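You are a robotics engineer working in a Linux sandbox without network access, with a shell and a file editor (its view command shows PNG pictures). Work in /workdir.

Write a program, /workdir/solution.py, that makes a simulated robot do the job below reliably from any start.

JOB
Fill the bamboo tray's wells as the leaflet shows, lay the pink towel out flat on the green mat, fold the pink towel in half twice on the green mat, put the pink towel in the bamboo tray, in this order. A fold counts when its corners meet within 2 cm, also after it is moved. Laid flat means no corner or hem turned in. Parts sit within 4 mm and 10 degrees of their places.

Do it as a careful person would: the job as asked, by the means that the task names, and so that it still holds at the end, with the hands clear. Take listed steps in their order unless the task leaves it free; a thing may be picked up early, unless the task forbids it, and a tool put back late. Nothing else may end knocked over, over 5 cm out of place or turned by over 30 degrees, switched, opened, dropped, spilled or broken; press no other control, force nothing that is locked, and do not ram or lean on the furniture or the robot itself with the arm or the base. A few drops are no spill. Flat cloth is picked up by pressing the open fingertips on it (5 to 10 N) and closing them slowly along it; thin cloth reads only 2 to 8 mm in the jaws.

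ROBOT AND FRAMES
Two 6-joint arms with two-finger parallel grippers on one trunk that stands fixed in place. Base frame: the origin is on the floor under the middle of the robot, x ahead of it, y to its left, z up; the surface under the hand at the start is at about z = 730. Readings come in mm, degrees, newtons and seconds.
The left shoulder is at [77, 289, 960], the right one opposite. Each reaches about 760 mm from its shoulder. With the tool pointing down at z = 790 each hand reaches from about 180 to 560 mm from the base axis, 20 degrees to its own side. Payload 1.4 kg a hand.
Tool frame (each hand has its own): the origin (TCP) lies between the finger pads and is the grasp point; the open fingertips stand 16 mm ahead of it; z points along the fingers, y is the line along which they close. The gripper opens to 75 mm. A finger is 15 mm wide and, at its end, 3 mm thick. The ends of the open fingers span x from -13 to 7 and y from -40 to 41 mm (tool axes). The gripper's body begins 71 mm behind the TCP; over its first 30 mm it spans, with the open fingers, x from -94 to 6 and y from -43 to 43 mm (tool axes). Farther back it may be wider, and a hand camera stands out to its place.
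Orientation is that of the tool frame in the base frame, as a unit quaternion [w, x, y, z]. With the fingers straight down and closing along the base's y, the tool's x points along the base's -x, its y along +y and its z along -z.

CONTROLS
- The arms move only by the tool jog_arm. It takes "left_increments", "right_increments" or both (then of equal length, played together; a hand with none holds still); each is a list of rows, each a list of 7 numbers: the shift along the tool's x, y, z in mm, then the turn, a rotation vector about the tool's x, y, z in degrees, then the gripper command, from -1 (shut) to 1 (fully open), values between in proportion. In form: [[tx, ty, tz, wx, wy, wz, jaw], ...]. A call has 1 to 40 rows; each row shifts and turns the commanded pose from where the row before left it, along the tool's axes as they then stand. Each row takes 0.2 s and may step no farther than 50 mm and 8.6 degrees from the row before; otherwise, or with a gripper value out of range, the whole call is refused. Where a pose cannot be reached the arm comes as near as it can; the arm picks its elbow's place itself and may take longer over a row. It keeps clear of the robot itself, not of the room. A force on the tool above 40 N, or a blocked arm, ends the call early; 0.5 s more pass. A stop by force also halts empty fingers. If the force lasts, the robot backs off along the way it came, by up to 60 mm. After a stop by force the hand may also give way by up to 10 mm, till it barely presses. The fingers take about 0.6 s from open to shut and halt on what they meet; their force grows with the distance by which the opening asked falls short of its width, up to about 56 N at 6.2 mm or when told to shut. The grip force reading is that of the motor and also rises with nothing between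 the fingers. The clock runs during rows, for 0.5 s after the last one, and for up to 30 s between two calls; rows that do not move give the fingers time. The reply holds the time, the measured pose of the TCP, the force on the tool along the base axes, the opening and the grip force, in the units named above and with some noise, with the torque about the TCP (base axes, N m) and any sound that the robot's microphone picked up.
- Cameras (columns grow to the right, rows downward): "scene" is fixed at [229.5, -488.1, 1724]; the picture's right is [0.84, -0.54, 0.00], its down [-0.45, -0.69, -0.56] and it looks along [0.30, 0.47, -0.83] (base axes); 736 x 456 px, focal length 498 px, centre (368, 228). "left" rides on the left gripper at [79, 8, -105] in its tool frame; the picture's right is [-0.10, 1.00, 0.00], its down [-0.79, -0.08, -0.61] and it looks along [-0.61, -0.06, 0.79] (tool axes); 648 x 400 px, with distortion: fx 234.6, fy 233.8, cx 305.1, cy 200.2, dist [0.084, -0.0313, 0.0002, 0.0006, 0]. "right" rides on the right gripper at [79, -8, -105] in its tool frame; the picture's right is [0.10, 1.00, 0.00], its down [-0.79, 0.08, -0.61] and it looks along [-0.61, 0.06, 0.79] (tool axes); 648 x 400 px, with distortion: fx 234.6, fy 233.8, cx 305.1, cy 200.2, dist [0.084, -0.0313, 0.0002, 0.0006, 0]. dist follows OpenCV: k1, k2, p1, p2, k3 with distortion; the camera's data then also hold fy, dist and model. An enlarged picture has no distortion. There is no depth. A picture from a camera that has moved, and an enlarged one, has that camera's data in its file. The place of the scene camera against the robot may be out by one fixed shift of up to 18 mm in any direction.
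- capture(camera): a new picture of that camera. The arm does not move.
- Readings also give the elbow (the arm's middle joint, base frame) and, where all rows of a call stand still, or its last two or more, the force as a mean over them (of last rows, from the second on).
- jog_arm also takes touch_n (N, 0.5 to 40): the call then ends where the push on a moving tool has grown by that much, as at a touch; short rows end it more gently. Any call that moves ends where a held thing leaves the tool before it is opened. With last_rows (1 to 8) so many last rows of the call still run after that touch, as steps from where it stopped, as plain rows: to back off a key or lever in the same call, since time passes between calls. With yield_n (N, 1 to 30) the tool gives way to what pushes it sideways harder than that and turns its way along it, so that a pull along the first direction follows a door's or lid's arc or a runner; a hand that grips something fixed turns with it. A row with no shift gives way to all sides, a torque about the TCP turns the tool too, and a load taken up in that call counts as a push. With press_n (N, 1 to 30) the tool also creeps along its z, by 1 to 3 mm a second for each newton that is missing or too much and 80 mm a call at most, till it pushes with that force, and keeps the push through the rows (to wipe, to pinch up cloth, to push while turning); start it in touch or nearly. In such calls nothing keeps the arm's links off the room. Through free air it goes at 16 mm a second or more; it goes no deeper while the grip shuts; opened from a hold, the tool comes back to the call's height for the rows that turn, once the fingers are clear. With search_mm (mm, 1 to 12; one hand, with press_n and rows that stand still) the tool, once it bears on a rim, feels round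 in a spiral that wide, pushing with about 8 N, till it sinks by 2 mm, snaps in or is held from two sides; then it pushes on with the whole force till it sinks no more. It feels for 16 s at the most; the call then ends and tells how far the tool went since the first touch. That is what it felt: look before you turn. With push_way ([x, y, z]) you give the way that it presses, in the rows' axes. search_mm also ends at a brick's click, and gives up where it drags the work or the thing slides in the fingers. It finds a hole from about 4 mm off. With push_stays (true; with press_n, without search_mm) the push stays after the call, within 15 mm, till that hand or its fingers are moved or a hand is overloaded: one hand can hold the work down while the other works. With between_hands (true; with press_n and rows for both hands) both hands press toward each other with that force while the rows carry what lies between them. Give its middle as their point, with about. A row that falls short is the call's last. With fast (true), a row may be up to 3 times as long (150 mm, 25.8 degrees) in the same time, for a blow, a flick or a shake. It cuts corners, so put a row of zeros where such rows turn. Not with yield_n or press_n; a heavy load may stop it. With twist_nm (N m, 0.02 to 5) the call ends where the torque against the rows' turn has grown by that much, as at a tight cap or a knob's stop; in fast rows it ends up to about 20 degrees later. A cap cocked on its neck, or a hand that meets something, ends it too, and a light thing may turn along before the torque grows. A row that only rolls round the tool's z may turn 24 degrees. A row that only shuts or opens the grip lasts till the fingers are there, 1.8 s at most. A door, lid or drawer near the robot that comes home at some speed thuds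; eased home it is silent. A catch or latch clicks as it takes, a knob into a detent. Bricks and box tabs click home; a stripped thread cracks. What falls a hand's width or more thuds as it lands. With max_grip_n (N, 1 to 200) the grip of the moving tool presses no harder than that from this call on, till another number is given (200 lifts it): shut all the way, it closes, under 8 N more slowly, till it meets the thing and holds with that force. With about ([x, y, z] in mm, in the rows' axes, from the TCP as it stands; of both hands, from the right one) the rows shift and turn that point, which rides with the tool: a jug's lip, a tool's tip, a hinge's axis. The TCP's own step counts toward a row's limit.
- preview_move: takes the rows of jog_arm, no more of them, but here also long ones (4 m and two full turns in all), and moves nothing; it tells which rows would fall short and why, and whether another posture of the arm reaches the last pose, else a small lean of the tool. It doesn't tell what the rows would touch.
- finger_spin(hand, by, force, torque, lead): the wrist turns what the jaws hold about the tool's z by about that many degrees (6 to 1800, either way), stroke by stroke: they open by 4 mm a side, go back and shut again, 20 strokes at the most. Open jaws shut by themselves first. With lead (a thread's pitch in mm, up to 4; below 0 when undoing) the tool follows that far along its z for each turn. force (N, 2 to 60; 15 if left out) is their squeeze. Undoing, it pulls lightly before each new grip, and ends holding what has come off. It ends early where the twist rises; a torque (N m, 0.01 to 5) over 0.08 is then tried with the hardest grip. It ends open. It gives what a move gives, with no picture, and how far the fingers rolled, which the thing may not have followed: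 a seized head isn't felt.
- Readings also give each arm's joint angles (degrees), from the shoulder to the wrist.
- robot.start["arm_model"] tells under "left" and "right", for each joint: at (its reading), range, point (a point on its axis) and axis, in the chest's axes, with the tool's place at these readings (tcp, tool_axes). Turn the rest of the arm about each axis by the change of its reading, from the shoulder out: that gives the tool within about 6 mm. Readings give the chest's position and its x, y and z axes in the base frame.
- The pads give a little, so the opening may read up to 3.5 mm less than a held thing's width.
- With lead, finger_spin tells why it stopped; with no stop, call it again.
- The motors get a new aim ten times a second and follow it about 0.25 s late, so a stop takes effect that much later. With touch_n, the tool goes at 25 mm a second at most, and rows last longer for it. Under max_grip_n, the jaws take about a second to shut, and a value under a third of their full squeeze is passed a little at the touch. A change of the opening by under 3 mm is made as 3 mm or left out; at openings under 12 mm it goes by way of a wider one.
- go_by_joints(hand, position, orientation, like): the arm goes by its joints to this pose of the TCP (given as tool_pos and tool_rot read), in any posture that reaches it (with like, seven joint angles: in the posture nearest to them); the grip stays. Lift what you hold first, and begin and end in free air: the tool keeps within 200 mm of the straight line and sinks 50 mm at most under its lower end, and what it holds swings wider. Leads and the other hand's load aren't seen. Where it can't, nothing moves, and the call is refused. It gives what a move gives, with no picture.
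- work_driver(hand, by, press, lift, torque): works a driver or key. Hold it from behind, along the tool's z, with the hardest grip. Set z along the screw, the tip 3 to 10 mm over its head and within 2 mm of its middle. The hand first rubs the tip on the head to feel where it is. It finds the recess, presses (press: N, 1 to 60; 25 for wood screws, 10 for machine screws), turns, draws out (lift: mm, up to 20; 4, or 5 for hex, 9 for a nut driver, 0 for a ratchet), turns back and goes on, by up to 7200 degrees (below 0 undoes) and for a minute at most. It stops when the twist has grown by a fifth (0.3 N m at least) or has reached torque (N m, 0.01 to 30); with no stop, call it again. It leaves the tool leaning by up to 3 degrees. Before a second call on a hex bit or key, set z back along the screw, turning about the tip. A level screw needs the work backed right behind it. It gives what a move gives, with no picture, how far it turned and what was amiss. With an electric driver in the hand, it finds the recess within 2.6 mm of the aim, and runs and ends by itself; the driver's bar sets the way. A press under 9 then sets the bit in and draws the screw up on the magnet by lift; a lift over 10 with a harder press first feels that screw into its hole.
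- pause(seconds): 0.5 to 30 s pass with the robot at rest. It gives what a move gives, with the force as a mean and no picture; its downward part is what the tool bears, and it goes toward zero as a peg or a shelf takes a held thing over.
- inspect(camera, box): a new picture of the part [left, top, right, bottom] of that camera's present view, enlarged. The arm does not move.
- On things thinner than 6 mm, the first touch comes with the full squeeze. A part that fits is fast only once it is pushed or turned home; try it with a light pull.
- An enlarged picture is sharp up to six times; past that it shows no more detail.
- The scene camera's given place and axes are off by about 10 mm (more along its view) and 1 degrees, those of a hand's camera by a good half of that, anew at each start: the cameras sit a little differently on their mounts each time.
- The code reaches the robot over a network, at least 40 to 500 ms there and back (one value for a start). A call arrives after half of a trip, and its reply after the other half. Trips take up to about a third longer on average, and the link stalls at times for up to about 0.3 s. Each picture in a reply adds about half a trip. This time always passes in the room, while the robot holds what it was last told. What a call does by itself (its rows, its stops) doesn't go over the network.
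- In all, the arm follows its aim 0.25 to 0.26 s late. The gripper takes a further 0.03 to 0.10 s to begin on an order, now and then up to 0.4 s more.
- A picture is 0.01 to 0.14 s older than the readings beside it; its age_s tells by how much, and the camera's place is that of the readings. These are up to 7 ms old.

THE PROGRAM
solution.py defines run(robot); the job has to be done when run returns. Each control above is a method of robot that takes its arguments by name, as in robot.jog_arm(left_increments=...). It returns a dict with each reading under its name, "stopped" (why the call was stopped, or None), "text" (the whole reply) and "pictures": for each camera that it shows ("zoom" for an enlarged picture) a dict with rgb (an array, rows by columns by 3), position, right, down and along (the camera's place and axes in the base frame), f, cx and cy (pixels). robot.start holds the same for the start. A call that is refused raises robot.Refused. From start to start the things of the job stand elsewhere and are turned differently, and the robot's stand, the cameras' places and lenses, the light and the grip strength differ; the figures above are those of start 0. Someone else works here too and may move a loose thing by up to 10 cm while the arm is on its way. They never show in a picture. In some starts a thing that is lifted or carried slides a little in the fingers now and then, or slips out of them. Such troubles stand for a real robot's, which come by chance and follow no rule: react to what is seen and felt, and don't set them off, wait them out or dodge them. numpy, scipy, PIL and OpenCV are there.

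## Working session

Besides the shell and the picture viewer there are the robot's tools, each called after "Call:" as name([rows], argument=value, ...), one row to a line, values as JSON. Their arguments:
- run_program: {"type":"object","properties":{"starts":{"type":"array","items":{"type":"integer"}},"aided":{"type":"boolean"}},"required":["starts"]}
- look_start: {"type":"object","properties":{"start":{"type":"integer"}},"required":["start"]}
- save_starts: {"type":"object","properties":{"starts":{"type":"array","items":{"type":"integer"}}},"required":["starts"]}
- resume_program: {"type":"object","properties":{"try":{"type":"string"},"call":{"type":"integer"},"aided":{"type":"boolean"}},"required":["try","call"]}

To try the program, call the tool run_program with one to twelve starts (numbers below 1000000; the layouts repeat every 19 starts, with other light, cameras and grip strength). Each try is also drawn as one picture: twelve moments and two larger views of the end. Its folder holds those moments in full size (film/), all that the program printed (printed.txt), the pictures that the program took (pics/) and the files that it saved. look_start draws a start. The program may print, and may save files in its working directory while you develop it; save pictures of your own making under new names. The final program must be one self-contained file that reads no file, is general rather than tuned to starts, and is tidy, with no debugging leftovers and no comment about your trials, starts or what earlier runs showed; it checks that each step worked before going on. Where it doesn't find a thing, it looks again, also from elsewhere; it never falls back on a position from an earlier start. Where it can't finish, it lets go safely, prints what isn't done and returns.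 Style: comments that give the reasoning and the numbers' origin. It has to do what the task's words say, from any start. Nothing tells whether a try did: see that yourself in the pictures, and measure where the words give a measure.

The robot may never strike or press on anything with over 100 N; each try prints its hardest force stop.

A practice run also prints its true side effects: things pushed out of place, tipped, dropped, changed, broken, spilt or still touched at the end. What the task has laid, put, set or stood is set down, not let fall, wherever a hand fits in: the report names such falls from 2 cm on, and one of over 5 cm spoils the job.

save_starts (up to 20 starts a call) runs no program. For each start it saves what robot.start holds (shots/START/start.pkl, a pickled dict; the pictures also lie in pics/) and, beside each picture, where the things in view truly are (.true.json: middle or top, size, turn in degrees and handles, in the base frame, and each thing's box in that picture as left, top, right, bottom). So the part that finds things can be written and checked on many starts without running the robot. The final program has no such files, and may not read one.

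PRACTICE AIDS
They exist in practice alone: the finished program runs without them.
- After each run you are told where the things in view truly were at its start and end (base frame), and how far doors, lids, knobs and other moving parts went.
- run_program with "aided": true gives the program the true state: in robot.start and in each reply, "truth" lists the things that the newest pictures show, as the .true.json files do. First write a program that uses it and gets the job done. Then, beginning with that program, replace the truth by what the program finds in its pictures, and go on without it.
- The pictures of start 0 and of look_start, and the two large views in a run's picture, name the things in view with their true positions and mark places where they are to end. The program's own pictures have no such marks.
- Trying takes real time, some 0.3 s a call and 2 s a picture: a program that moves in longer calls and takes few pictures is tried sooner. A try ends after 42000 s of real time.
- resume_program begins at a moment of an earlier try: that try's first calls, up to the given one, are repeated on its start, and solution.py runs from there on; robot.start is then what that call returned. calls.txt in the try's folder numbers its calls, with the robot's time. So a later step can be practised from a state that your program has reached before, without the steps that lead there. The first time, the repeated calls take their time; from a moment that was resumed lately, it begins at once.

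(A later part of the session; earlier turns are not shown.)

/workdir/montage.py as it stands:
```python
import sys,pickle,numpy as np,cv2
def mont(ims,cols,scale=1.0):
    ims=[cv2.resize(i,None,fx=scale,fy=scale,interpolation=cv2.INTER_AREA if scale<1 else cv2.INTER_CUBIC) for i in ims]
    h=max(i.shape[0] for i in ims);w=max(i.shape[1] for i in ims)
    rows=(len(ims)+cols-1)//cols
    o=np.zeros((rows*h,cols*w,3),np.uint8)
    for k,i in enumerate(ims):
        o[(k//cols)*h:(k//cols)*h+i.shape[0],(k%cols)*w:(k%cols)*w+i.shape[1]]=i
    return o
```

```bash
cd /workdir; cat p1_base.py p3_move.py
```

```text
import collections
import itertools
import math

import cv2
import numpy as np
from scipy import ndimage, stats
from scipy.sparse import csgraph

# ---------------------------------------------------------------------------------------------
# Geometry. Millimetres, degrees and newtons; base frame unless a name says otherwise.
# ---------------------------------------------------------------------------------------------

HANDS = ("left", "right")
X, Y, Z = np.eye(3)
MAT_Z = 730.0  # the table's height, from the job's text
TIP_AHEAD = 16.0  # the fingertips stand this far ahead of the TCP, from the job's text


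class Trouble(Exception):
    """A step that cannot be finished; the text says why."""


def vec(*numbers):
    return np.array(numbers, float)


def length(v):
    return np.linalg.norm(v, axis=-1)


def unit(v):
    return v / (length(v)[..., None] + 1e-9)


def at_height(point, z):
    return vec(point[0], point[1], z)


def bearing(v):
    return math.degrees(math.atan2(v[1], v[0]))


def toward(angle):
    return vec(math.cos(math.radians(angle)), math.sin(math.radians(angle)), 0)


def wrap(angle, period=360.0):
    return (angle + period / 2) % period - period / 2


def ramp(x, zero, one):
    """0 at `zero`, 1 at `one`, linear between and flat outside."""
    return np.clip((x - zero) / (one - zero), 0, 1)


def turn(rotation_vector):
    return cv2.Rodrigues(np.radians(np.asarray(rotation_vector, float)))[0]


def turn_vector(rotation):
    """Inverse of turn(), for turns of less than half a circle."""
    axis = (rotation - rotation.T)[[2, 0, 1], [1, 2, 0]] / 2
    return unit(axis) * math.degrees(math.atan2(length(axis), (np.trace(rotation) - 1) / 2))


def from_quaternion(q):
    angle = 2 * math.atan2(length(vec(*q[1:])), q[0])
    return turn(unit(vec(*q[1:])) * math.degrees(angle))


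def attitude(heading, pitch=0.0, roll=0.0):
    """Tool axes with the fingers down and the hand's camera looking toward `heading`; then the
    fingertips are swung forward by `pitch` and toward the tool's +y by `roll`."""
    return turn(Z * heading) @ turn(Y * -pitch) @ turn(X * roll) @ np.diag([-1.0, 1.0, -1.0])


def leaning(rotation, way, angle):
    """`rotation` with the fingertips swung by `angle` toward the level direction `way`."""
    return turn(np.cross(unit(at_height(way, 0)), Z) * angle) @ rotation


def to_base(pose, points):
    """Points given in a flat frame (x, y, yaw) on the table, in the base frame."""
    return np.asarray(points, float) @ turn(Z * pose[2]).T + at_height(pose, 0)


def from_base(pose, points):
    return (np.asarray(points, float) - at_height(pose, 0)) @ turn(Z * pose[2])


# ---------------------------------------------------------------------------------------------
# The arms. The links are the distances between the joint points of robot.start["arm_model"].
# ---------------------------------------------------------------------------------------------

ARM_BASE = {"left": vec(60, 300, 960), "right": vec(60, -300, 960)}
BEAM_FRONT, BEAM_TOP = 135.0, 900.0  # the beam that carries the arms
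SHOULDER_OUT, UPPER_ARM, FOREARM, WRIST_LINK = 20.0, 264.0, vec(-60, 0, 245), 74.0
WRIST_TO_TCP = vec(44, 0, 166.2)
CAMERA_AT = {"left": vec(79, 8, -105), "right": vec(79, -8, -105)}
# The joints' ranges less a few degrees for the calibration offsets. The elbow is straight at 14
# degrees and is kept well short of that, where the arm would be weak along its length.
JOINT_LOW = vec(-135, -80, 26, -85, -80, -113)
JOINT_HIGH = vec(135, 110, 160, 85, 80, 113)


def forward(hand, q):
    """The TCP's place and axes at these joint angles."""
    axes = turn(Z * q[0])
    place = ARM_BASE[hand] + axes[:, 0] * SHOULDER_OUT
    for angle, link in zip(q[1:4], (Z * UPPER_ARM, FOREARM, Z * WRIST_LINK)):
        axes = axes @ turn(Y * angle)
        place = place + axes @ link
    axes = axes @ turn(X * q[4]) @ turn(Z * q[5])
    return place + axes @ WRIST_TO_TCP, axes


def inverse(hand, place, axes):
    """Joint angles for a pose, elbow up; a pose too far away gives a straight elbow."""
    wrist = place - axes @ WRIST_TO_TCP - ARM_BASE[hand]
    yaw = bearing(wrist)
    m = turn(Z * -yaw) @ axes
    pitch = math.atan2(m[0, 2], m[2, 2]) % (2 * math.pi)
    out = math.hypot(wrist[0], wrist[1]) - SHOULDER_OUT - WRIST_LINK * math.sin(pitch)
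    up = wrist[2] - WRIST_LINK * math.cos(pitch)
    forearm = math.hypot(FOREARM[0], FOREARM[2])
    bend = math.acos(max(-1, min(1, (out**2 + up**2 - UPPER_ARM**2 - forearm**2)
                                 / (2 * UPPER_ARM * forearm))))
    shoulder = math.atan2(out, up) - math.atan2(forearm * math.sin(bend),
                                                UPPER_ARM + forearm * math.cos(bend))
    elbow = bend - math.atan2(FOREARM[0], FOREARM[2])
    side, roll = math.asin(max(-1, min(1, -m[1, 2]))), math.atan2(m[1, 0], m[1, 1])
    return vec(yaw, *np.degrees([shoulder, elbow, pitch - shoulder - elbow, side, roll]))


def joint_room(q):
    """Degrees to the nearest joint limit; below zero the pose is out of reach."""
    return float(np.minimum(q - JOINT_LOW, JOINT_HIGH - q).min())


def behind_beam(points, eye):
    """Whether the beam hides the points from a camera at `eye`."""
    part = np.clip((BEAM_TOP + 5 - points[..., 2]) / (eye[2] - points[..., 2]), 0, 1)
    return points[..., 0] + part * (eye[0] - points[..., 0]) < BEAM_FRONT + 12


# ---------------------------------------------------------------------------------------------
# Moving. All poses here are true ones; the calibration turns them into the robot's own.
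# ---------------------------------------------------------------------------------------------

# How far friction leaves each joint behind its command, measured on moves through free air.
LAG = vec(0.08, 0.28, 0.2, 0.42, 0.35, 0.42)
ROW_SECONDS, ROWS_A_CALL = 0.2, 40
FULL_OPENING = 75.0
PARTS_TOP = 816.0  # no part stands higher, in the tray or in its well
# The hand's bulk in tool axes, from the job's text: fingertips, the corners of the gripper's
# body with its rails, the camera, and the wrist's motors.
HAND_POINTS = np.array(
    [(x, y, 16) for x in (-13, 7) for y in (-12, 12)]
    + [(x, y, z) for x in (-94, 6) for y in (-55, 55) for z in (-71, -101)]
    + [(x, y, z) for x in (62, 102) for y in (-28, 28) for z in (-85, -128)]
    + [(-44 + x, y, -180) for x, y in ((-70, 0), (70, 0), (0, -70), (0, 70))], float)


def eased(count):
    """`count` fractions up to 1 that speed up over the first two rows and slow down over the last
    three, so that the soft joints do not overshoot and what hangs in the hand does not swing."""
    k = np.arange(count)
    speed = np.minimum(1, np.minimum((k + 1) / 2.5, (count - k) / 3.5))
    return np.cumsum(speed) / speed.sum()


class Rig:
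    """The robot, with what is known about it and the table."""

    def __init__(self, robot):
        self.robot = robot
        self.calibration = Calibration(robot.start)
        self.leaflet = None
        self.standing = [(0, 0, *TRAY_HALF)]  # where parts stand in the tray: u, v and half sizes
        self.missed = collections.defaultdict(list)  # for each part, where it was sought in vain
        self.joints, self.width, self.jaw, self.aim = {}, {}, {}, {}
        self._read(robot.start)
        for hand in HANDS:
            self.aim[hand] = self.joints[hand]
            self.jaw[hand] = min(self.width[hand] + 0.5, FULL_OPENING)

    def _read(self, reply):
        self.reply = reply
        for hand in HANDS:
            if hand + "_tool_pos" in reply:
                self.joints[hand] = inverse(hand, vec(*reply[hand + "_tool_pos"]),
                                            from_quaternion(reply[hand + "_tool_rot"]))
                self.width[hand] = reply[hand + "_width"]

    def pose(self, hand):
        return forward(hand, self.joints[hand] + self.calibration.offsets(hand))

    def joints_for(self, hand, place, axes):
        return inverse(hand, place, axes) - self.calibration.offsets(hand)

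    def room(self, hand, place, axes):
        """How freely the hand can take this pose: the least of its joints' room (degrees) and of
        half its distance (mm) from the things around. Below zero it can't."""
        q = self.joints_for(hand, place, axes)
        if joint_room(q) < 0:
            return joint_room(q)
        points = place + HAND_POINTS @ axes.T
        # The robot keeps its hands off the beam by its own readings, and 11 mm farther than here.
        read_place, read_axes = forward(hand, q)
        both = np.vstack([points, read_place + HAND_POINTS @ read_axes.T - 11 * X])
        gaps = [np.maximum(both[:, 0] - BEAM_FRONT - 15, both[:, 2] - BEAM_TOP - 10).min(),
                points[4:12, 2].min() - MAT_Z - 8, points[12:, 2].min() - MAT_Z - 25]
        # It does not keep the camera off the shoulder and the upper arm, 55 mm in radius.
        upper_arm = UPPER_ARM * (turn(Z * q[0]) @ turn(Y * q[1]))[:, 2]
        from_shoulder = points - ARM_BASE[hand]
        part = np.clip(from_shoulder @ upper_arm / UPPER_ARM**2, 0, 1)
        gaps.append(length(from_shoulder - part[:, None] * upper_arm).min() - 80)
        if self.leaflet is not None:
            # It leans back by about 25 degrees and is 265 mm high; 15 mm are kept from it.
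            u, v, z = from_base(self.leaflet, points).T
            gaps.append(np.max([0.4 * (z - MAT_Z) - u, abs(v) - LEAFLET_HALF,
                                z - MAT_Z - 265], 0).min() - 15)
        u, v, z = from_base(self.calibration.tray, points[4:]).T
        for at_u, at_v, half_u, half_v, top in [(0, 0, *TRAY_HALF, RACK_Z)] + [
                (*box, PARTS_TOP) for box in self.standing]:
            gaps.append(np.max([abs(u - at_u) - half_u, abs(v - at_v) - half_v, z - top], 0).min() - 6)
        return min(joint_room(q), min(gaps) / 2)

    def _rows(self, hand, joint_rows, openings):
        """jog_arm rows that lead the joints through these angles. Each joint is commanded ahead
        by its lag, to the side that it moves to. Also gives how far each joint last went one way."""
        before = self.joints[hand]
        lead, run = self.aim[hand] - before, np.zeros(6)
        place, axes = forward(hand, before + lead)
        rows = []
        for q, opening in zip(joint_rows, openings):
            step = q - before
            run = np.where(step * run < 0, 0, run) + step
            lead = lead + (LAG * np.sign(step) - lead) * (1 - np.exp(-abs(step) / 0.2))
            new_place, new_axes = forward(hand, q + lead)
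            rows.append([*((new_place - place) @ axes), *turn_vector(axes.T @ new_axes),
                         2 * opening / FULL_OPENING - 1])
            before, place, axes = q, new_place, new_axes
        self.aim[hand], self.jaw[hand] = before + lead, openings[-1]
        return [[round(float(number), 4) for number in row] for row in rows], run

    def play(self, joint_rows, openings=None, rest=0, **options):
        """Runs rows of joint angles for one hand or both, then `rest` still rows. `openings`
        gives a hand's opening in mm, as one number or one for each row. True if nothing stopped it."""
        rows, runs = {}, {}
        for hand, qs in joint_rows.items():
            opening = np.broadcast_to((openings or {}).get(hand, self.jaw[hand]), len(qs))
            rows[hand], runs[hand] = self._rows(hand, [*qs] + [qs[-1]] * rest,
                                                [*opening] + [opening[-1]] * rest)
        for first in range(0, len(qs) + rest, ROWS_A_CALL):
            self._read(self.robot.jog_arm(**{hand + "_increments": some[first:first + ROWS_A_CALL]
                                             for hand, some in rows.items()}, **options))
            if self.reply["stopped"]:
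                break
        # The command itself is not reported. After a stop or a press it is where the hand is;
        # otherwise a joint that has been moving shows by how much the reckoning has drifted.
        for hand, run in runs.items():
            lead, due = self.aim[hand] - self.joints[hand], LAG * np.sign(run)
            lead = np.where(abs(run) > 1, due + np.clip((lead - due) / 2, -LAG, LAG),
                            np.clip(lead, -1.5 * LAG, 1.5 * LAG))
            self.aim[hand] = self.joints[hand] + lead * (not self.reply["stopped"]
                                                         and "press_n" not in options)
        return not self.reply["stopped"]

    def move(self, paths, speed=150.0, openings=None, rest=0, **options):
        """Leads one hand or both in straight lines through lists of poses, equally many for each.
        `speed` is in mm a second; turning by a degree takes as long as going 5 mm."""
        keys = {hand: [self.pose(hand), *poses] for hand, poses in paths.items()}
        legs = np.max([[max(length(b[0] - a[0]), 5 * length(turn_vector(a[1].T @ b[1])), 1e-3)
                        for a, b in zip(poses, poses[1:])] for poses in keys.values()], 0)
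        steady = legs.sum() / (speed * ROW_SECONDS)
        count = math.ceil(steady + min(2.2, 2 * steady))
        phases = np.interp(eased(count) * legs.sum(), np.r_[0, np.cumsum(legs)],
                           range(len(legs) + 1))
        joint_rows = {hand: [] for hand in keys}
        for hand, poses in keys.items():
            for phase in phases:
                leg = min(int(phase), len(legs) - 1)
                (a, a_axes), (b, b_axes), part = poses[leg], poses[leg + 1], phase - leg
                q = self.joints_for(hand, a + part * (b - a),
                                    a_axes @ turn(part * turn_vector(a_axes.T @ b_axes)))
                if joint_room(q) < min(-3, joint_room(self.joints[hand]) - 1):
                    note("out of reach", hand, a + part * (b - a), q)  # DEV
                    raise Trouble(f"the way is out of the {hand} arm's reach")
                joint_rows[hand].append(q)
        return self.play(joint_rows, openings, rest, **options)

    def _arc(self, hand, goal, count, bulge):
        """Joint angles from here to the goal's, which always stays within reach. The way is lifted
        where it would dip below the lower of its ends, and bulges (outward, upward) in its middle."""
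        start, rows = self.joints[hand], []
        floor = min(forward(hand, start)[0][2], forward(hand, goal)[0][2], 900)
        for part in eased(count):
            q = start + part * (goal - start)
            place, axes = forward(hand, q)
            place = at_height(place, max(place[2], floor))
            rows.append(inverse(hand, place + math.sin(math.pi * part)
                                * (bulge[0] * toward(q[0]) + bulge[1] * Z), axes))
        return rows

    def travel(self, goals, openings=None, rest=1):
        """Takes empty hands to poses, each by the first way that has room, or else the roomiest."""
        ways = {}
        for hand, pose in goals.items():
            goal, options = self.joints_for(hand, *pose), []
            enough = min(0, self.room(hand, *self.pose(hand)), self.room(hand, *pose)) - 1
            for bulge in ((0, 0), (0, 60), (60, 40), (-60, 60), (120, 60), (60, 140), (-60, 140)):
                options.append((min(self.room(hand, *forward(hand, q + self.calibration.offsets(hand)))
                                    for q in self._arc(hand, goal, 20, bulge)), bulge))
                if options[-1][0] >= enough:
                    break
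            if len(options) > 1: note("bulge", hand, options)  # DEV
            ways[hand] = goal, max(options)[1]
        for count in range(3, 120):
            joint_rows, longest = {}, 0
            for hand, (goal, bulge) in ways.items():
                joint_rows[hand] = self._arc(hand, goal, count, bulge)
                poses = [forward(hand, q) for q in [self.joints[hand], *joint_rows[hand]]]
                longest = max([longest] + [max(length(b[0] - a[0]) / 44,
                                               length(turn_vector(a[1].T @ b[1])) / 6.8)
                                           for a, b in zip(poses, poses[1:])])
            if longest <= 1:  # rows stay short of jog_arm's limits, with the lead added
                break
        if not self.play(joint_rows, openings, rest):
            raise Trouble("an arm was stopped on its way: " + self.reply["stopped"])

    def settle(self, goals, within=1.0, tries=4):
        """Corrects until the readings put the fingertips within so many mm of their goals."""
        for _ in range(tries):
            off = {hand: [pose] for hand, pose in goals.items()
                   if length(self.pose(hand)[0] - pose[0]) > within}
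            if not off:
                return
            self.move(off, speed=60)

    def shift(self, offsets, speed=100.0, **options):
        """Moves hands by offsets, without turning them."""
        return self.move({hand: [(self.pose(hand)[0] + offset, self.pose(hand)[1])]
                          for hand, offset in offsets.items()}, speed, **options)

    def grip(self, openings, **options):
        """Only opens or shuts: each hand goes through its openings (mm), one a row."""
        openings = {hand: np.atleast_1d(some) for hand, some in openings.items()}
        return self.play({hand: [self.joints[hand]] * len(some) for hand, some in openings.items()},
                         openings, **options)

    def snap(self, hand, box=None):
        """A picture from a hand's camera; with `box`, that part of it enlarged."""
        if box is None:
            data = self.robot.capture(camera=hand)["pictures"][hand]
        else:
            data = self.robot.inspect(camera=hand, box=[int(b) for b in box])["pictures"]["zoom"]
        return self.calibration.take(data, hand)

    def look(self, hand):
        """A whole picture with the hand itself blacked out, placed by the edges it shows."""
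        picture = self.snap(hand)
        picture.rgb[picture.hand_mask(self.width[hand])] = 0
        self.calibration.loosen_tray()
        picture.fitted = self.calibration.observe(picture)
        keep("look", picture)  # DEV
        return picture

    def close_up(self, picture, points, margin):
        """An enlarged picture of the points, from where the whole `picture` was just taken."""
        pixels = picture.project(np.asarray(points))
        low = np.clip(pixels.min(0) - margin, 0, picture.size - 40)
        high = np.clip(pixels.max(0) + margin, low + 40, picture.size)
        close = self.snap(picture.hand, [*low, *high])
        keep("close", close)  # DEV
        return close


# ---------------------------------------------------------------------------------------------
# The first look round
# ---------------------------------------------------------------------------------------------

SIDE = {"left": 1, "right": -1}
TIPS_BOX = (195, 110, 415, 246)  # holds both open fingertips wherever the camera sits on its mount
# Views for the left hand, mirrored for the right: place, heading, pitch and roll. They are high
# above the table, on its near half, and differ in every joint so that the offsets show.
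SURVEY_VIEWS = (((260, 210, 1000), 0, 8, 0), ((330, 330, 990), -50, 10, 12),
                ((300, 170, 960), 35, 5, -12), ((370, 260, 930), -10, 12, 0))
SPARE_VIEWS = (((300, 480, 1000), -20, 12, 0), ((380, 180, 1020), 60, 15, 0))


def mirrored(hand, place, heading, pitch, roll):
    s = SIDE[hand]
    return vec(*place) * (1, s, 1), attitude(s * heading, pitch, s * roll)


def rest_pose(hand):
    """Above the near edge of the table on the hand's own side, out of the other's way."""
    return mirrored(hand, (250, 400, 980), 10, 5, 0)


def fit_best(calibration, part, spread, guesses, pictures, outline):
    """Fits the pictures from each guess of the mat's or the tray's pose. Gives, best first, how
    many points of that outline fitted and the calibration that goes with it."""
    before, fits = (calibration.state, calibration.cov), []
    for guess in guesses:
        calibration.state, calibration.cov = before[0].copy(), before[1].copy()
        calibration.forget(part, spread, guess)
        fitted = calibration.observe(*pictures)
        fits.append((fitted[outline], calibration.state, calibration.cov))
    calibration.state, calibration.cov = before
    note("fits", guesses, [int(fit[0]) for fit in fits])  # DEV
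    return sorted(fits, key=lambda fit: -fit[0])


def adopt(calibration, fit, pictures):
    calibration.state, calibration.cov = fit[1:]
    for picture in pictures:
        calibration.observe(picture)


def fit_mat(rig, pictures):
    """Finds the mat and fits it to the pictures. Uncalibrated views disagree by centimetres, so
    besides the best placement the best one square to the robot is tried, for either hand's views."""
    guesses = [find_mat(pictures, range(-20, 21, 2)), find_mat(pictures, [0])]
    guesses += [find_mat([p for p in pictures if p.hand == hand], [0]) for hand in HANDS]
    guesses = [guess for k, guess in enumerate(guesses)
               if all(length((guess - other) * (1, 1, 6)) > 30 for other in guesses[:k])]
    best = fit_best(rig.calibration, Calibration.MAT, (25, 25, 3), guesses, pictures, 0)[0]
    found = best[0] > 35 * len(pictures)  # a true fit has 60 points a picture or more
    if found:
        adopt(rig.calibration, best, pictures)
    return found


def fit_tray(rig, pictures):
    """Finds the tray anew and fits it to the pictures. The end with the wells is the one at which
    clearly more of their rims fit."""
    pose = find_tray(pictures)
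    if pose is None:
        return False
    best, other = fit_best(rig.calibration, Calibration.TRAY, (15, 15, 4),
                           [pose, pose - 180 * Z], pictures, 2)
    found = best[0] > 30 + 1.5 * other[0]
    if found:
        adopt(rig.calibration, best, pictures)
    return found


def refit_tray(rig, pictures):
    """Fits a tray that has been shifted. Its wells may be filled by now, so the end that has them
    is taken to point about as it did."""
    pose = find_tray(pictures)
    if pose is not None:
        pose[2] = rig.calibration.tray[2] + wrap(pose[2] - rig.calibration.tray[2], 180)
        best, = fit_best(rig.calibration, Calibration.TRAY, (15, 15, 4), [pose], pictures, 1)
        if best[0] > 30 * len(pictures):
            adopt(rig.calibration, best, pictures)


def survey(rig):
    """Calibrates both hands and finds the mat, the tray and the leaflet. Gives the pictures."""
    calibration = rig.calibration
    pictures, tip_views, uncalibrated = [], {hand: [] for hand in HANDS}, set(HANDS)
    for number, view in enumerate(SURVEY_VIEWS + SPARE_VIEWS, 1):
        rig.travel({hand: mirrored(hand, *view) for hand in HANDS},
                   {hand: FULL_OPENING for hand in HANDS}, rest=2)
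        for hand in HANDS:
            pictures.append(rig.snap(hand))
            if hand in uncalibrated:
                tip_views[hand].append(rig.snap(hand, TIPS_BOX))
        if number < len(SURVEY_VIEWS):
            continue
        for hand in sorted(uncalibrated):
            tips = find_fingertips(tip_views[hand])
            if tips is not None and calibration.fit_fingertips(tip_views[hand][-1], tips):
                uncalibrated.remove(hand)
        for picture in pictures:
            calibration.pose(picture)
            if picture.hand not in uncalibrated:
                picture.rgb[picture.hand_mask(FULL_OPENING)] = 0
        if not uncalibrated and fit_mat(rig, pictures) and fit_tray(rig, pictures):
            rig.leaflet = find_leaflet(pictures)
            for picture in pictures: keep("survey", picture)  # DEV
            return pictures
    raise Trouble("the fingertips, the mat or the tray could not be made out")


def other(hand):
    return HANDS[hand == "left"]


def near_other(hand, point):
    """Whether a hand over this point would come too near the other one at its rest."""
    return length((point - rest_pose(other(hand))[0])[:2]) < 230


def look_over(rig, points, earlier=(), backs=(30, 110, 190, 270), heights=(380, 310)):
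    """Takes an empty hand to where its camera sees the most of the points, as steeply as it can
    and from another side than the earlier pictures did, and gives the picture. The camera may stand
    at these distances back from the points' middle and at these heights over the mat."""
    middle, options = points.mean(0), []
    for hand in HANDS:
        radial = bearing(middle - ARM_BASE[hand])
        mount, mount_axes = rig.calibration.camera_in_tool(hand)
        for swing, back, height in itertools.product((0, -35, 35, -70, 70), backs, heights):
            eye = at_height(middle, MAT_Z + height) - back * toward(radial + swing)
            # The picture is clear of the fingers from the tool's axis to 38 degrees ahead of it.
            axes = attitude(radial + swing, math.degrees(math.atan2(back, height)) - 19)
            pose = eye - axes @ mount, axes
            if rig.room(hand, *pose) < 3 or near_other(hand, pose[0]):
                continue
            local = (points - eye) @ axes @ mount_axes
            across, down = local[:, 0] / local[:, 2], local[:, 1] / local[:, 2]
            seen = ((abs(across) < 1.1) & (down > -0.76) & ~behind_beam(points, eye)
                    & (down < np.where(abs(across) < 0.15, 0.3, -0.15)))
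            fresh = min([length(eye - picture.place) for picture in earlier] + [220]) / 220
            options.append((seen.mean() + 0.6 * fresh - back / 1000 - abs(swing) / 700
                            - length(pose[0] - rig.pose(hand)[0]) / 4000, hand, pose))
    if not options:
        raise Trouble("no camera can be brought over the place to be looked at")
    _, hand, pose = max(options, key=lambda option: option[0])
    rig.travel({hand: pose, other(hand): rest_pose(other(hand))}, {hand: FULL_OPENING}, rest=2)
    return rig.look(hand)
```

```bash
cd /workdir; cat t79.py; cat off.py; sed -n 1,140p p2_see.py
```

```text
import kv,cv2,numpy as np,sys,glob
from lib import *
from montage import mont
ims=[]
for f in sorted(sum((glob.glob(f'runs/{r}_*') for r in sys.argv[1].split(',')),[])):
    for p in kv.kept(f[5:]):
        if p.tag==sys.argv[2]:
            v=kv.u8(p.rgb); v=cv2.resize(v,None,fx=380/v.shape[1],fy=380/v.shape[1],interpolation=cv2.INTER_AREA)
            ims.append(kv.label(v[:300],f'{f[14:]}{p.hand[0]}'))
print(len(ims))
kv.save('a',mont(ims[:16],4))
"""offline rig and cloth from a run"""
import pickle,numpy as np,lib
from lib import *
from kv import kept,folder
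def rig_at(run,call):
    S=pickle.load(open(folder(run)+'/states.pkl','rb')); st=dict(S[max(k for k in S if k<=call)])
    rig=Rig.__new__(Rig); rig.calibration=Calibration.__new__(Calibration); rig.calibration.__dict__.update(st.pop('cal')); rig.__dict__.update(st); return rig
def cloth_of(p):
    c=Cloth.__new__(Cloth); c.outline=p.outline; c.area=p.area; c.z=p.outline[0,2]; c.mat=p.state[Calibration.MAT].copy(); return c
def cloth_at(run,call): return cloth_of([p for p in kept(run) if p.tag=='cloth' and p.n<=call][-1])
lib.BITE=[32,(44,54),42]


# ---------------------------------------------------------------------------------------------
# Pictures and colours
# ---------------------------------------------------------------------------------------------

# Hulls in tool axes that hold a shut finger and the gripper's body as its own camera sees them.
FINGER_HULL = np.array([(8, -2, 18), (8, 6, 18), (-13, 6, 18), (8, -3, -71), (-94, -3, -71),
                        (8, 35, -60), (-40, 43, -60)], float)
BODY_HULL = np.array([(x, y, z) for x in (-94, 12) for y in (-62, 62) for z in (-62, -100)], float)


class Picture:
    """A picture, with the best known place and axes (right, down, along) of its camera."""

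    def __init__(self, data, hand=None):
        self.rgb = cv2.GaussianBlur(np.asarray(data["rgb"], np.float32), (0, 0), 0.6)
        self.focal = vec(data["f"], data.get("fy", data["f"]))
        self.centre = vec(data["cx"], data["cy"])
        self.dist = data.get("dist")
        u, _, vt = np.linalg.svd(np.stack([data["right"], data["down"], data["along"]], 1))
        self.place, self.axes = vec(*data["position"]), u @ vt
        self.hand = hand
        self.size = vec(self.rgb.shape[1], self.rgb.shape[0])

    def project(self, points):
        """Pixels of the points; what is behind or far beside the camera lands off the picture."""
        local = (points - self.place) @ self.axes
        xy = local[..., :2] / np.maximum(local[..., 2:], 1e-3)
        if self.dist is not None:
            k1, k2 = self.dist[:2]
            r2 = np.minimum((xy**2).sum(-1, keepdims=True), 2.9)  # the polynomial folds beyond
            xy = xy * (1 + k1 * r2 + k2 * r2**2)
        return np.clip(xy * self.focal + self.centre, -1e4, 1e4)

    def rays(self, pixels):
        xy = seen = (np.asarray(pixels, float) - self.centre) / self.focal
        if self.dist is not None:
            k1, k2 = self.dist[:2]
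            for _ in range(8):
                r2 = np.minimum((xy**2).sum(-1, keepdims=True), 2.9)
                xy = seen / (1 + k1 * r2 + k2 * r2**2)
        return unit(xy @ self.axes[:, :2].T + self.axes[:, 2])

    def on_level(self, pixels, z):
        """Where the pixels' rays meet the height z."""
        rays = self.rays(pixels)
        return self.place + rays * (z - self.place[2]) / np.minimum(rays[..., 2:], -1e-3)

    def holds(self, pixels, margin=2):
        return ((pixels > margin) & (pixels < self.size - 1 - margin)).all(-1)

    def sample(self, pixels):
        """Colours at an array of pixels (two leading axes); black off the picture."""
        pixels = pixels.astype(np.float32)
        return cv2.remap(self.rgb, pixels[..., 0], pixels[..., 1], cv2.INTER_LINEAR)

    def colours(self, points):
        return self.sample(self.project(points))

    def hand_mask(self, opening):
        """The pixels that the hand's own fingers and body may cover at this opening."""
        mask = np.zeros(self.rgb.shape[:2], np.uint8)
        finger = FINGER_HULL + Y * opening / 2
        for hull in (finger, finger * (1, -1, 1), BODY_HULL):
            pixels = self.project(self.tool[0] + hull @ self.tool[1].T)
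            cv2.fillConvexPoly(mask, cv2.convexHull(np.int32(pixels.round())), 1)
        return mask > 0


def chroma(rgb):
    """ln(R/G), ln(B/G) and brightness. The ratios hardly change with the light: about
    (-0.3, -0.07) on the mat, (0.25, -0.5) on bamboo, (0.4, 0.13) on the towel and (0, -0.06) on
    the table, each give or take 0.08. The 6 added tames the grain in dark places."""
    rgb = rgb + 6
    return np.log(rgb[..., 0] / rgb[..., 1]), np.log(rgb[..., 2] / rgb[..., 1]), rgb.max(-1)


def is_mat(rgb):
    red, blue, light = chroma(rgb)
    return ramp(red, -0.07, -0.16) * ramp(blue, 0.25, 0.12) * ramp(light, 22, 40)


def is_wood(rgb):
    red, blue, light = chroma(rgb)
    return ramp(red, 0.03, 0.12) * ramp(blue, -0.2, -0.32) * ramp(light, 18, 32)


def is_pale(rgb):
    red, blue, light = chroma(rgb)
    return ramp(abs(red), 0.16, 0.1) * ramp(abs(blue + 0.07), 0.25, 0.17) * ramp(light, 60, 95)


def is_pink(rgb):
    red, blue, light = chroma(rgb)
    return (ramp(red, 0.08, 0.18) * ramp(blue, -0.14, -0.05) * ramp(red - blue, -0.08, 0.02)
            * ramp(light, 22, 36))


def gain(brighter, darker):
    return brighter.sum(-1) / (darker.sum(-1) + 1)


def mat_border(inside, outside):
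    return is_mat(inside) * is_pale(outside) * ramp(gain(outside, inside), 1.05, 1.25)


def is_woody(rgb):
    """A laxer is_wood for places known to be on the tray, whose varnish may glare."""
    red, blue, light = chroma(rgb)
    return ramp(red - blue, 0.16, 0.26) * ramp(blue, -0.08, -0.15) * ramp(light, 18, 32)


def tray_border(inside, outside):
    return is_woody(inside) * np.maximum(is_mat(outside), is_pale(outside) * (1 - is_woody(outside)))


def well_border(inside, outside):
    return (is_woody(outside) * ramp(gain(outside, inside), 1.12, 1.4)
            * ramp(chroma(inside)[1], -0.05, -0.2))


def find_borders(picture, pixels, normals, reach, border):
    """Searches along each outward normal, `reach` pixels either way, for the sharpest step whose
    two sides suit `border`. Gives which were found and how far out, to a part of a pixel."""
    steps = np.arange(-math.ceil(reach.max()) - 4, math.ceil(reach.max()) + 4.1, 0.5)
    line = picture.sample(pixels[:, None] + normals[:, None] * steps[None, :, None])
    inside, outside = (line[:, 2:-14] + line[:, 4:-12]) / 2, (line[:, 14:-2] + line[:, 12:-4]) / 2
    steps = steps[8:-8]
    suits = border(inside, outside) * (abs(steps) <= reach[:, None])
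    slope = ((line[:, 9:-7] - line[:, 7:-9]) * unit(outside - inside)).sum(-1)
    score = suits * np.maximum(slope, 0) * (1 - 0.3 * abs(steps) / reach[:, None])
    best, rows = np.clip(score.argmax(1), 1, len(steps) - 2), np.arange(len(pixels))
    before, peak, after = (slope[rows, best + k] for k in (-1, 0, 1))
    shift = np.clip(0.5 * (before - after) / np.minimum(before - 2 * peak + after, -1e-6), -1, 1)
    return (suits[rows, best] > 0.4) & (score[rows, best] > 0), steps[best] + 0.5 * shift


def outline_normals(picture, outline):
    """Pixels and outward unit normals of outline rows (point, tangent, inward direction)."""
```

```bash
cd /workdir; python t79.py 105 zM | tail -5
```

```text
42
```

View /workdir/v/a.png

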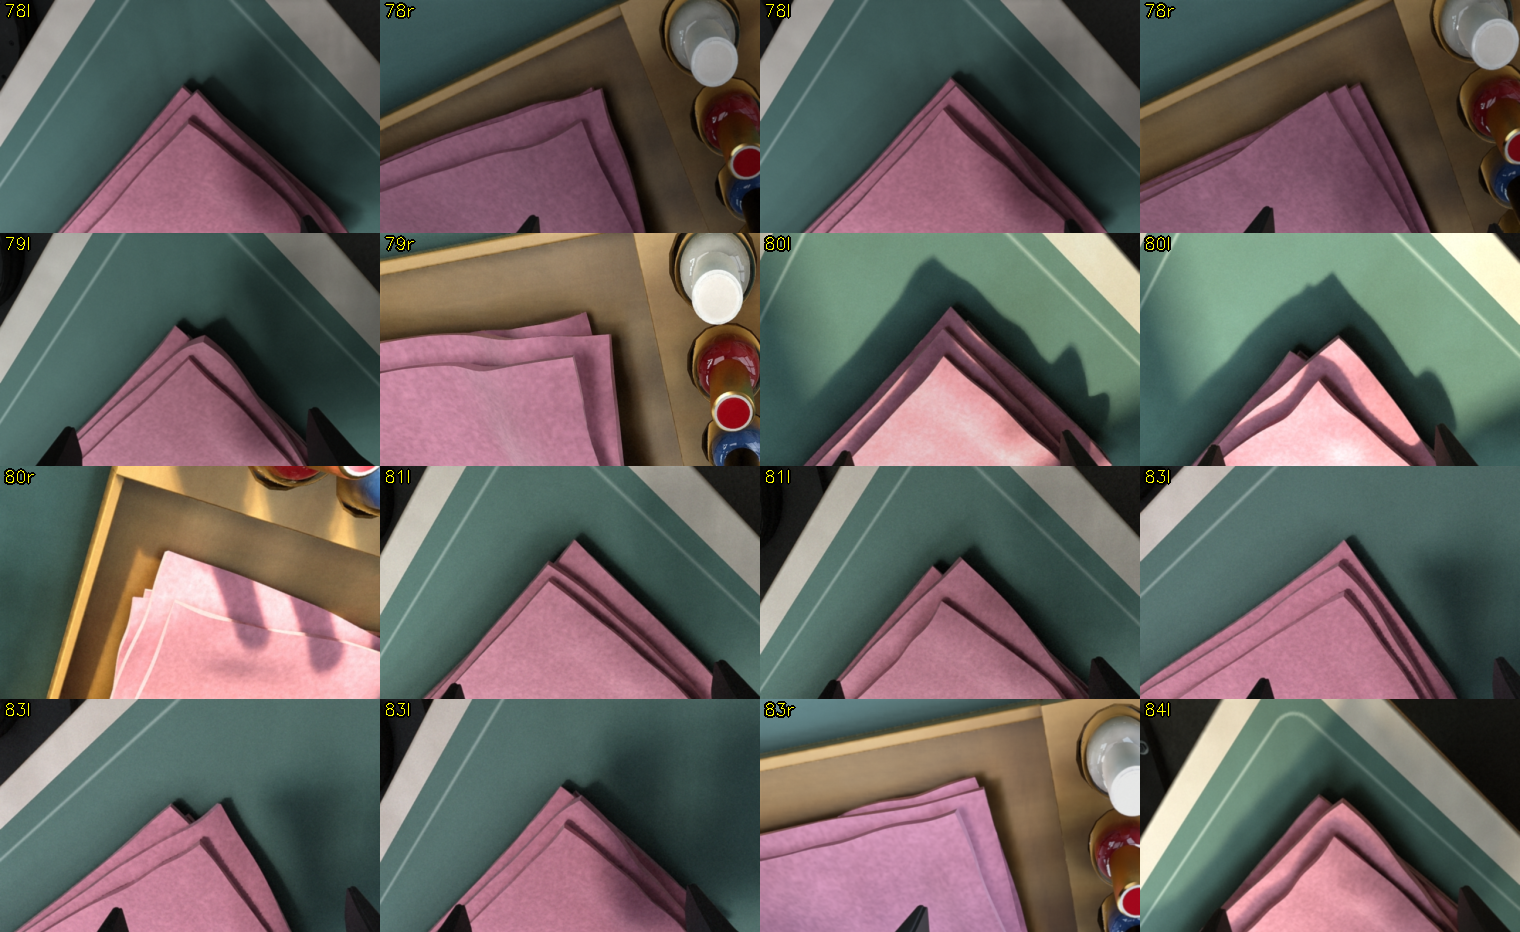

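```bash
cd /workdir; cat fl.py; cat t82.py; grep -h -E "Q (before|free)" runs/105_*/log.txt | cut -c1-110 | head -50
```

```text
"""table of all flips with true layer identities -> flips.pkl"""
import pickle,glob,sys,numpy as np,re
from lib import *
def corners(k):
    for t in k['truth'] or []:
        if t['name']=='pink towel' and 'own_corners' in t: return np.array(t['own_corners'],float)
def matc(k):
    for t in k['truth']:
        if t['name']=='green mat' and 'top' in t: return np.array(t['top'],float)
def cal(k,mat): return to_base(mat,corners(k)-at_height(matc(k),0))
def rows(runs):
  out=[]
  for r in runs:
    for f in sorted(glob.glob(f'runs/{r}_*/kept.pkl')):
        K=pickle.load(open(f,'rb')); log=open(f.replace('kept.pkl','log.txt')).read().split('\n')
        for i,k in enumerate(K):
            if k['tag']!='unrolled': continue
            si=next(j for j in range(i,-1,-1) if K[j]['tag']=='shut'); s=K[si]
            b=next(x for x in K[si::-1] if x['tag']=='cloth'); e=next(x for x in K[i::-1] if x['tag']=='end')
            mat=k['state'][Calibration.MAT]; B,S,E,U=(cal(x,mat) for x in(b,s,e,k))
            o=np.argsort(B[:,1]); R,L=o[:2],o[2:]
            hem={0:1,1:0,2:3,3:2}
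            L1,L2=sorted(L,key=lambda j:B[j,2]+U[j,2]+E[j,2]+B[hem[j],2]-0.3*U[hem[j],2]); L4,L3=hem[L1],hem[L2]
            d=dict(run=f.split('/')[1],n=k['n'],B=B,S=S,E=E,U=U,idx=[L1,L2,L3,L4],t0=s['tip'],w0=s['width'],te=e['tip'],we=e['width'])
            d['back']=any(x['tag']=='end' for x in K[max(0,si-14):si] if x['n']>s['n']-45)
            nxt=next((j for j in range(i+1,len(K)) if K[j]['tag']=='unrolled'),len(K))
            fr=next((j for j in range(i,nxt) if K[j]['tag']=='free'),None)
            if fr is not None:
                sj=next(j for j in range(fr,-1,-1) if K[j]['tag']=='shut'); cj=next(j for j in range(sj,-1,-1) if K[j]['tag']=='cloth')
                d.update(T=cal(K[fr],mat),P=cal(K[cj],mat),PS=cal(K[sj],mat),tp=K[sj]['tip'],wp=K[sj]['width'],outP=K[cj]['outline'])
                tj=next((j for j in range(fr,nxt) if K[j]['tag']=='cloth'),None)
                if tj: d.update(T2=cal(K[tj],mat),outT=K[tj]['outline'])
            uj=next((j for j in range(i,nxt) if K[j]['tag']=='cloth'),None)
            if uj: d.update(outU=K[uj]['outline'],U2=cal(K[uj],mat))
            d['outB']=b['outline']; out.append(d)
  return out
if __name__=='__main__':
    R=rows(sys.argv[1:]); pickle.dump(R,open('flips.pkl','wb')); print(len(R))
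import pickle,numpy as np,itertools
from lib import *
np.set_printoptions(suppress=True,linewidth=200,precision=1)
R=pickle.load(open('flips.pkl','rb')); Q=[];F=[]
for d in R:
    B,S,E,U=(d[k][d['idx']] for k in 'BSEU'); al=unit(at_height(B[0]+B[1]-B[2]-B[3],0)); A=np.stack([al,np.cross(al,Z)]).T
    dr=((B[0]+B[1]-S[0]-S[1])/2@A); q=(U-U[0])@A
    if d['back'] or abs(q).max()>45: continue
    if d['run'][:3]=='104': q[2:]+=(3,8)
    if d['run'][:3]=='101': continue
    F.append([*dr,*((d['t0']-B[2])@A),*((d['t0']-B[3])@A),d['w0'],d['we'],*((B[2]-B[3])@A),*((B[1]-B[0])@A),*((d['te']-(E[1]))@A)]); Q.append(q)
Q=np.array(Q);F=np.array(F); g=(F[:,0]<17.5)&(F[:,0]>8)
def mx(q): return np.max(length(q[:,:,None]-q[:,None]),(1,2))
print(len(Q),g.sum(),'mean',Q[g].mean(0).ravel(),'sd',Q[g].std(0).ravel())
for de,dd in ((0,0),(3,0),(6,0),(0,5),(6,5)):
    best=[]
    for a,b in itertools.product(range(-4,12),range(-10,4)):
        q=Q[g].copy(); q[:,2:]+=(a,b); q[:,1:3,1]+=de; q[:,2,0]-=dd; m=mx(q); best.append((np.mean(np.maximum(m,15)),a,b,(m<=17.5).mean(),(m<=20).mean()))
    print(de,dd,np.array(min(best)).round(2).tolist(),'now',[np.array(x).round(2).tolist() for x in best if x[1:3]==(0,0)])
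names='drag dragx in3a in3x in4a in4x w0 we F3a F3x F2a F2x tea tex'.split()
Y={'drag':F[:,0],'d':Q[:,2,0]-Q[:,3,0],'L3a':Q[:,2,0],'L4a':Q[:,3,0],'L3x-L2x':Q[:,2,1]-Q[:,1,1],'L4x':Q[:,3,1]}
for k,y in Y.items():
    print(k,'all ',' '.join(f'{n}:{np.corrcoef(F[:,i],y)[0,1]:.2f}' for i,n in enumerate(names) if abs(np.corrcoef(F[:,i],y)[0,1])>0.3))
    print(k,'good',' '.join(f'{n}:{np.corrcoef(F[g,i],y[g])[0,1]:.2f}' for i,n in enumerate(names) if abs(np.corrcoef(F[g,i],y[g])[0,1])>0.3))
print(F[g].mean(0),F[g].std(0),sep='\n')
#370 648s Q before (0, 0, 4) (1, -11, 10) (5, -6, 17) (-12, -3, 23) max 18
#386 683s Q free (0, 0, 8) (4, -11, 12) (9, -10, 19) (-5, -3, 28) max 16
#614 1165s Q before (0, 0, 3) (0, -7, 9) (1, -5, 14) (-12, -4, 21) max 13
#629 1204s Q free (0, 0, 8) (8, -2, 14) (2, -6, 19) (-6, -8, 25) max 15
#293 505s Q before (0, 0, 3) (1, -9, 8) (-9, -1, 21) (9, 1, 23) max 19
#309 543s Q free (0, 0, 8) (21, -18, 9) (34, -9, 20) (21, -8, 40) max 35
#610 1227s Q before (0, 0, 3) (-2, -6, 8) (22, 5, 13) (-2, 10, 21) max 27
#625 1264s Q free (0, 0, 8) (20, 3, 11) (-4, -5, 13) (4, 10, 27) max 25
#600 1085s Q before (0, 0, 3) (-3, -10, 7) (2, -2, 20) (-18, -3, 24) max 19
#615 1122s Q free (0, 0, 8) (7, -6, 12) (11, -2, 19) (-2, 3, 29) max 14
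#635 1391s Q before (0, 0, 5) (0, -10, 13) (-11, -6, 21) (-19, -3, 26) max 20
#649 1432s Q free (0, 0, 8) (13, -8, 10) (0, -7, 21) (-7, -5, 27) max 20
#292 477s Q before (0, 0, 3) (1, -7, 8) (3, -3, 18) (-15, -4, 22) max 18
#308 517s Q free (0, 0, 8) (12, -8, 11) (13, -10, 17) (-2, -15, 25) max 16
#641 1218s Q before (0, 0, 3) (-2, -8, 8) (-8, -3, 19) (-23, -3, 21) max 24
#657 1256s Q free (0, 0, 8) (8, -2, 13) (5, -1, 21) (-8, -6, 26) max 16
#768 1406s Q before (0, 0, 3) (1, -6, 13) (-5, -3, 18) (-22, -2, 22) max 24
#785 1455s Q free (0, 0, 8) (13, -3, 14) (8, 0, 20) (-7, -3, 26) max 20
#359 590s Q before (0, 0, 4) (-2, -5, 10) (-2, 0, 16) (-18, 3, 21) max 19
#374 636s Q free (0, 0, 8) (4, -4, 15) (2, 3, 20) (-10, 11, 28) max 21
#759 1392s Q before (0, 0, 3) (-2, -6, 12) (3, 1, 15) (-11, 4, 23) max 14
#776 1429s Q free (0, 0, 8) (5, -6, 15) (7, -2, 20) (-6, 4, 27) max 15
#300 557s Q before (0, 0, 3) (3, -8, 8) (-4, -4, 20) (-14, -1, 23) max 18
#316 599s Q free (0, 0, 8) (-12, 6, 8) (-4, 0, 19) (-9, 4, 28) max 13
#635 1320s Q before (0, 0, 3) (-2, -5, 9) (19, 0, 14) (7, 2, 19) max 22
#652 1360s Q free (0, 0, 8) (-1, -5, 14) (18, -3, 15) (8, 0, 23) max 19
#685 1367s Q before (0, 0, 4) (-3, -16, 7) (21, 1, 10) (0, 4, 20) max 30
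#701 1416s Q free (0, 0, 8) (2, -11, 10) (20, -2, 13) (3, 8, 27) max 20
```

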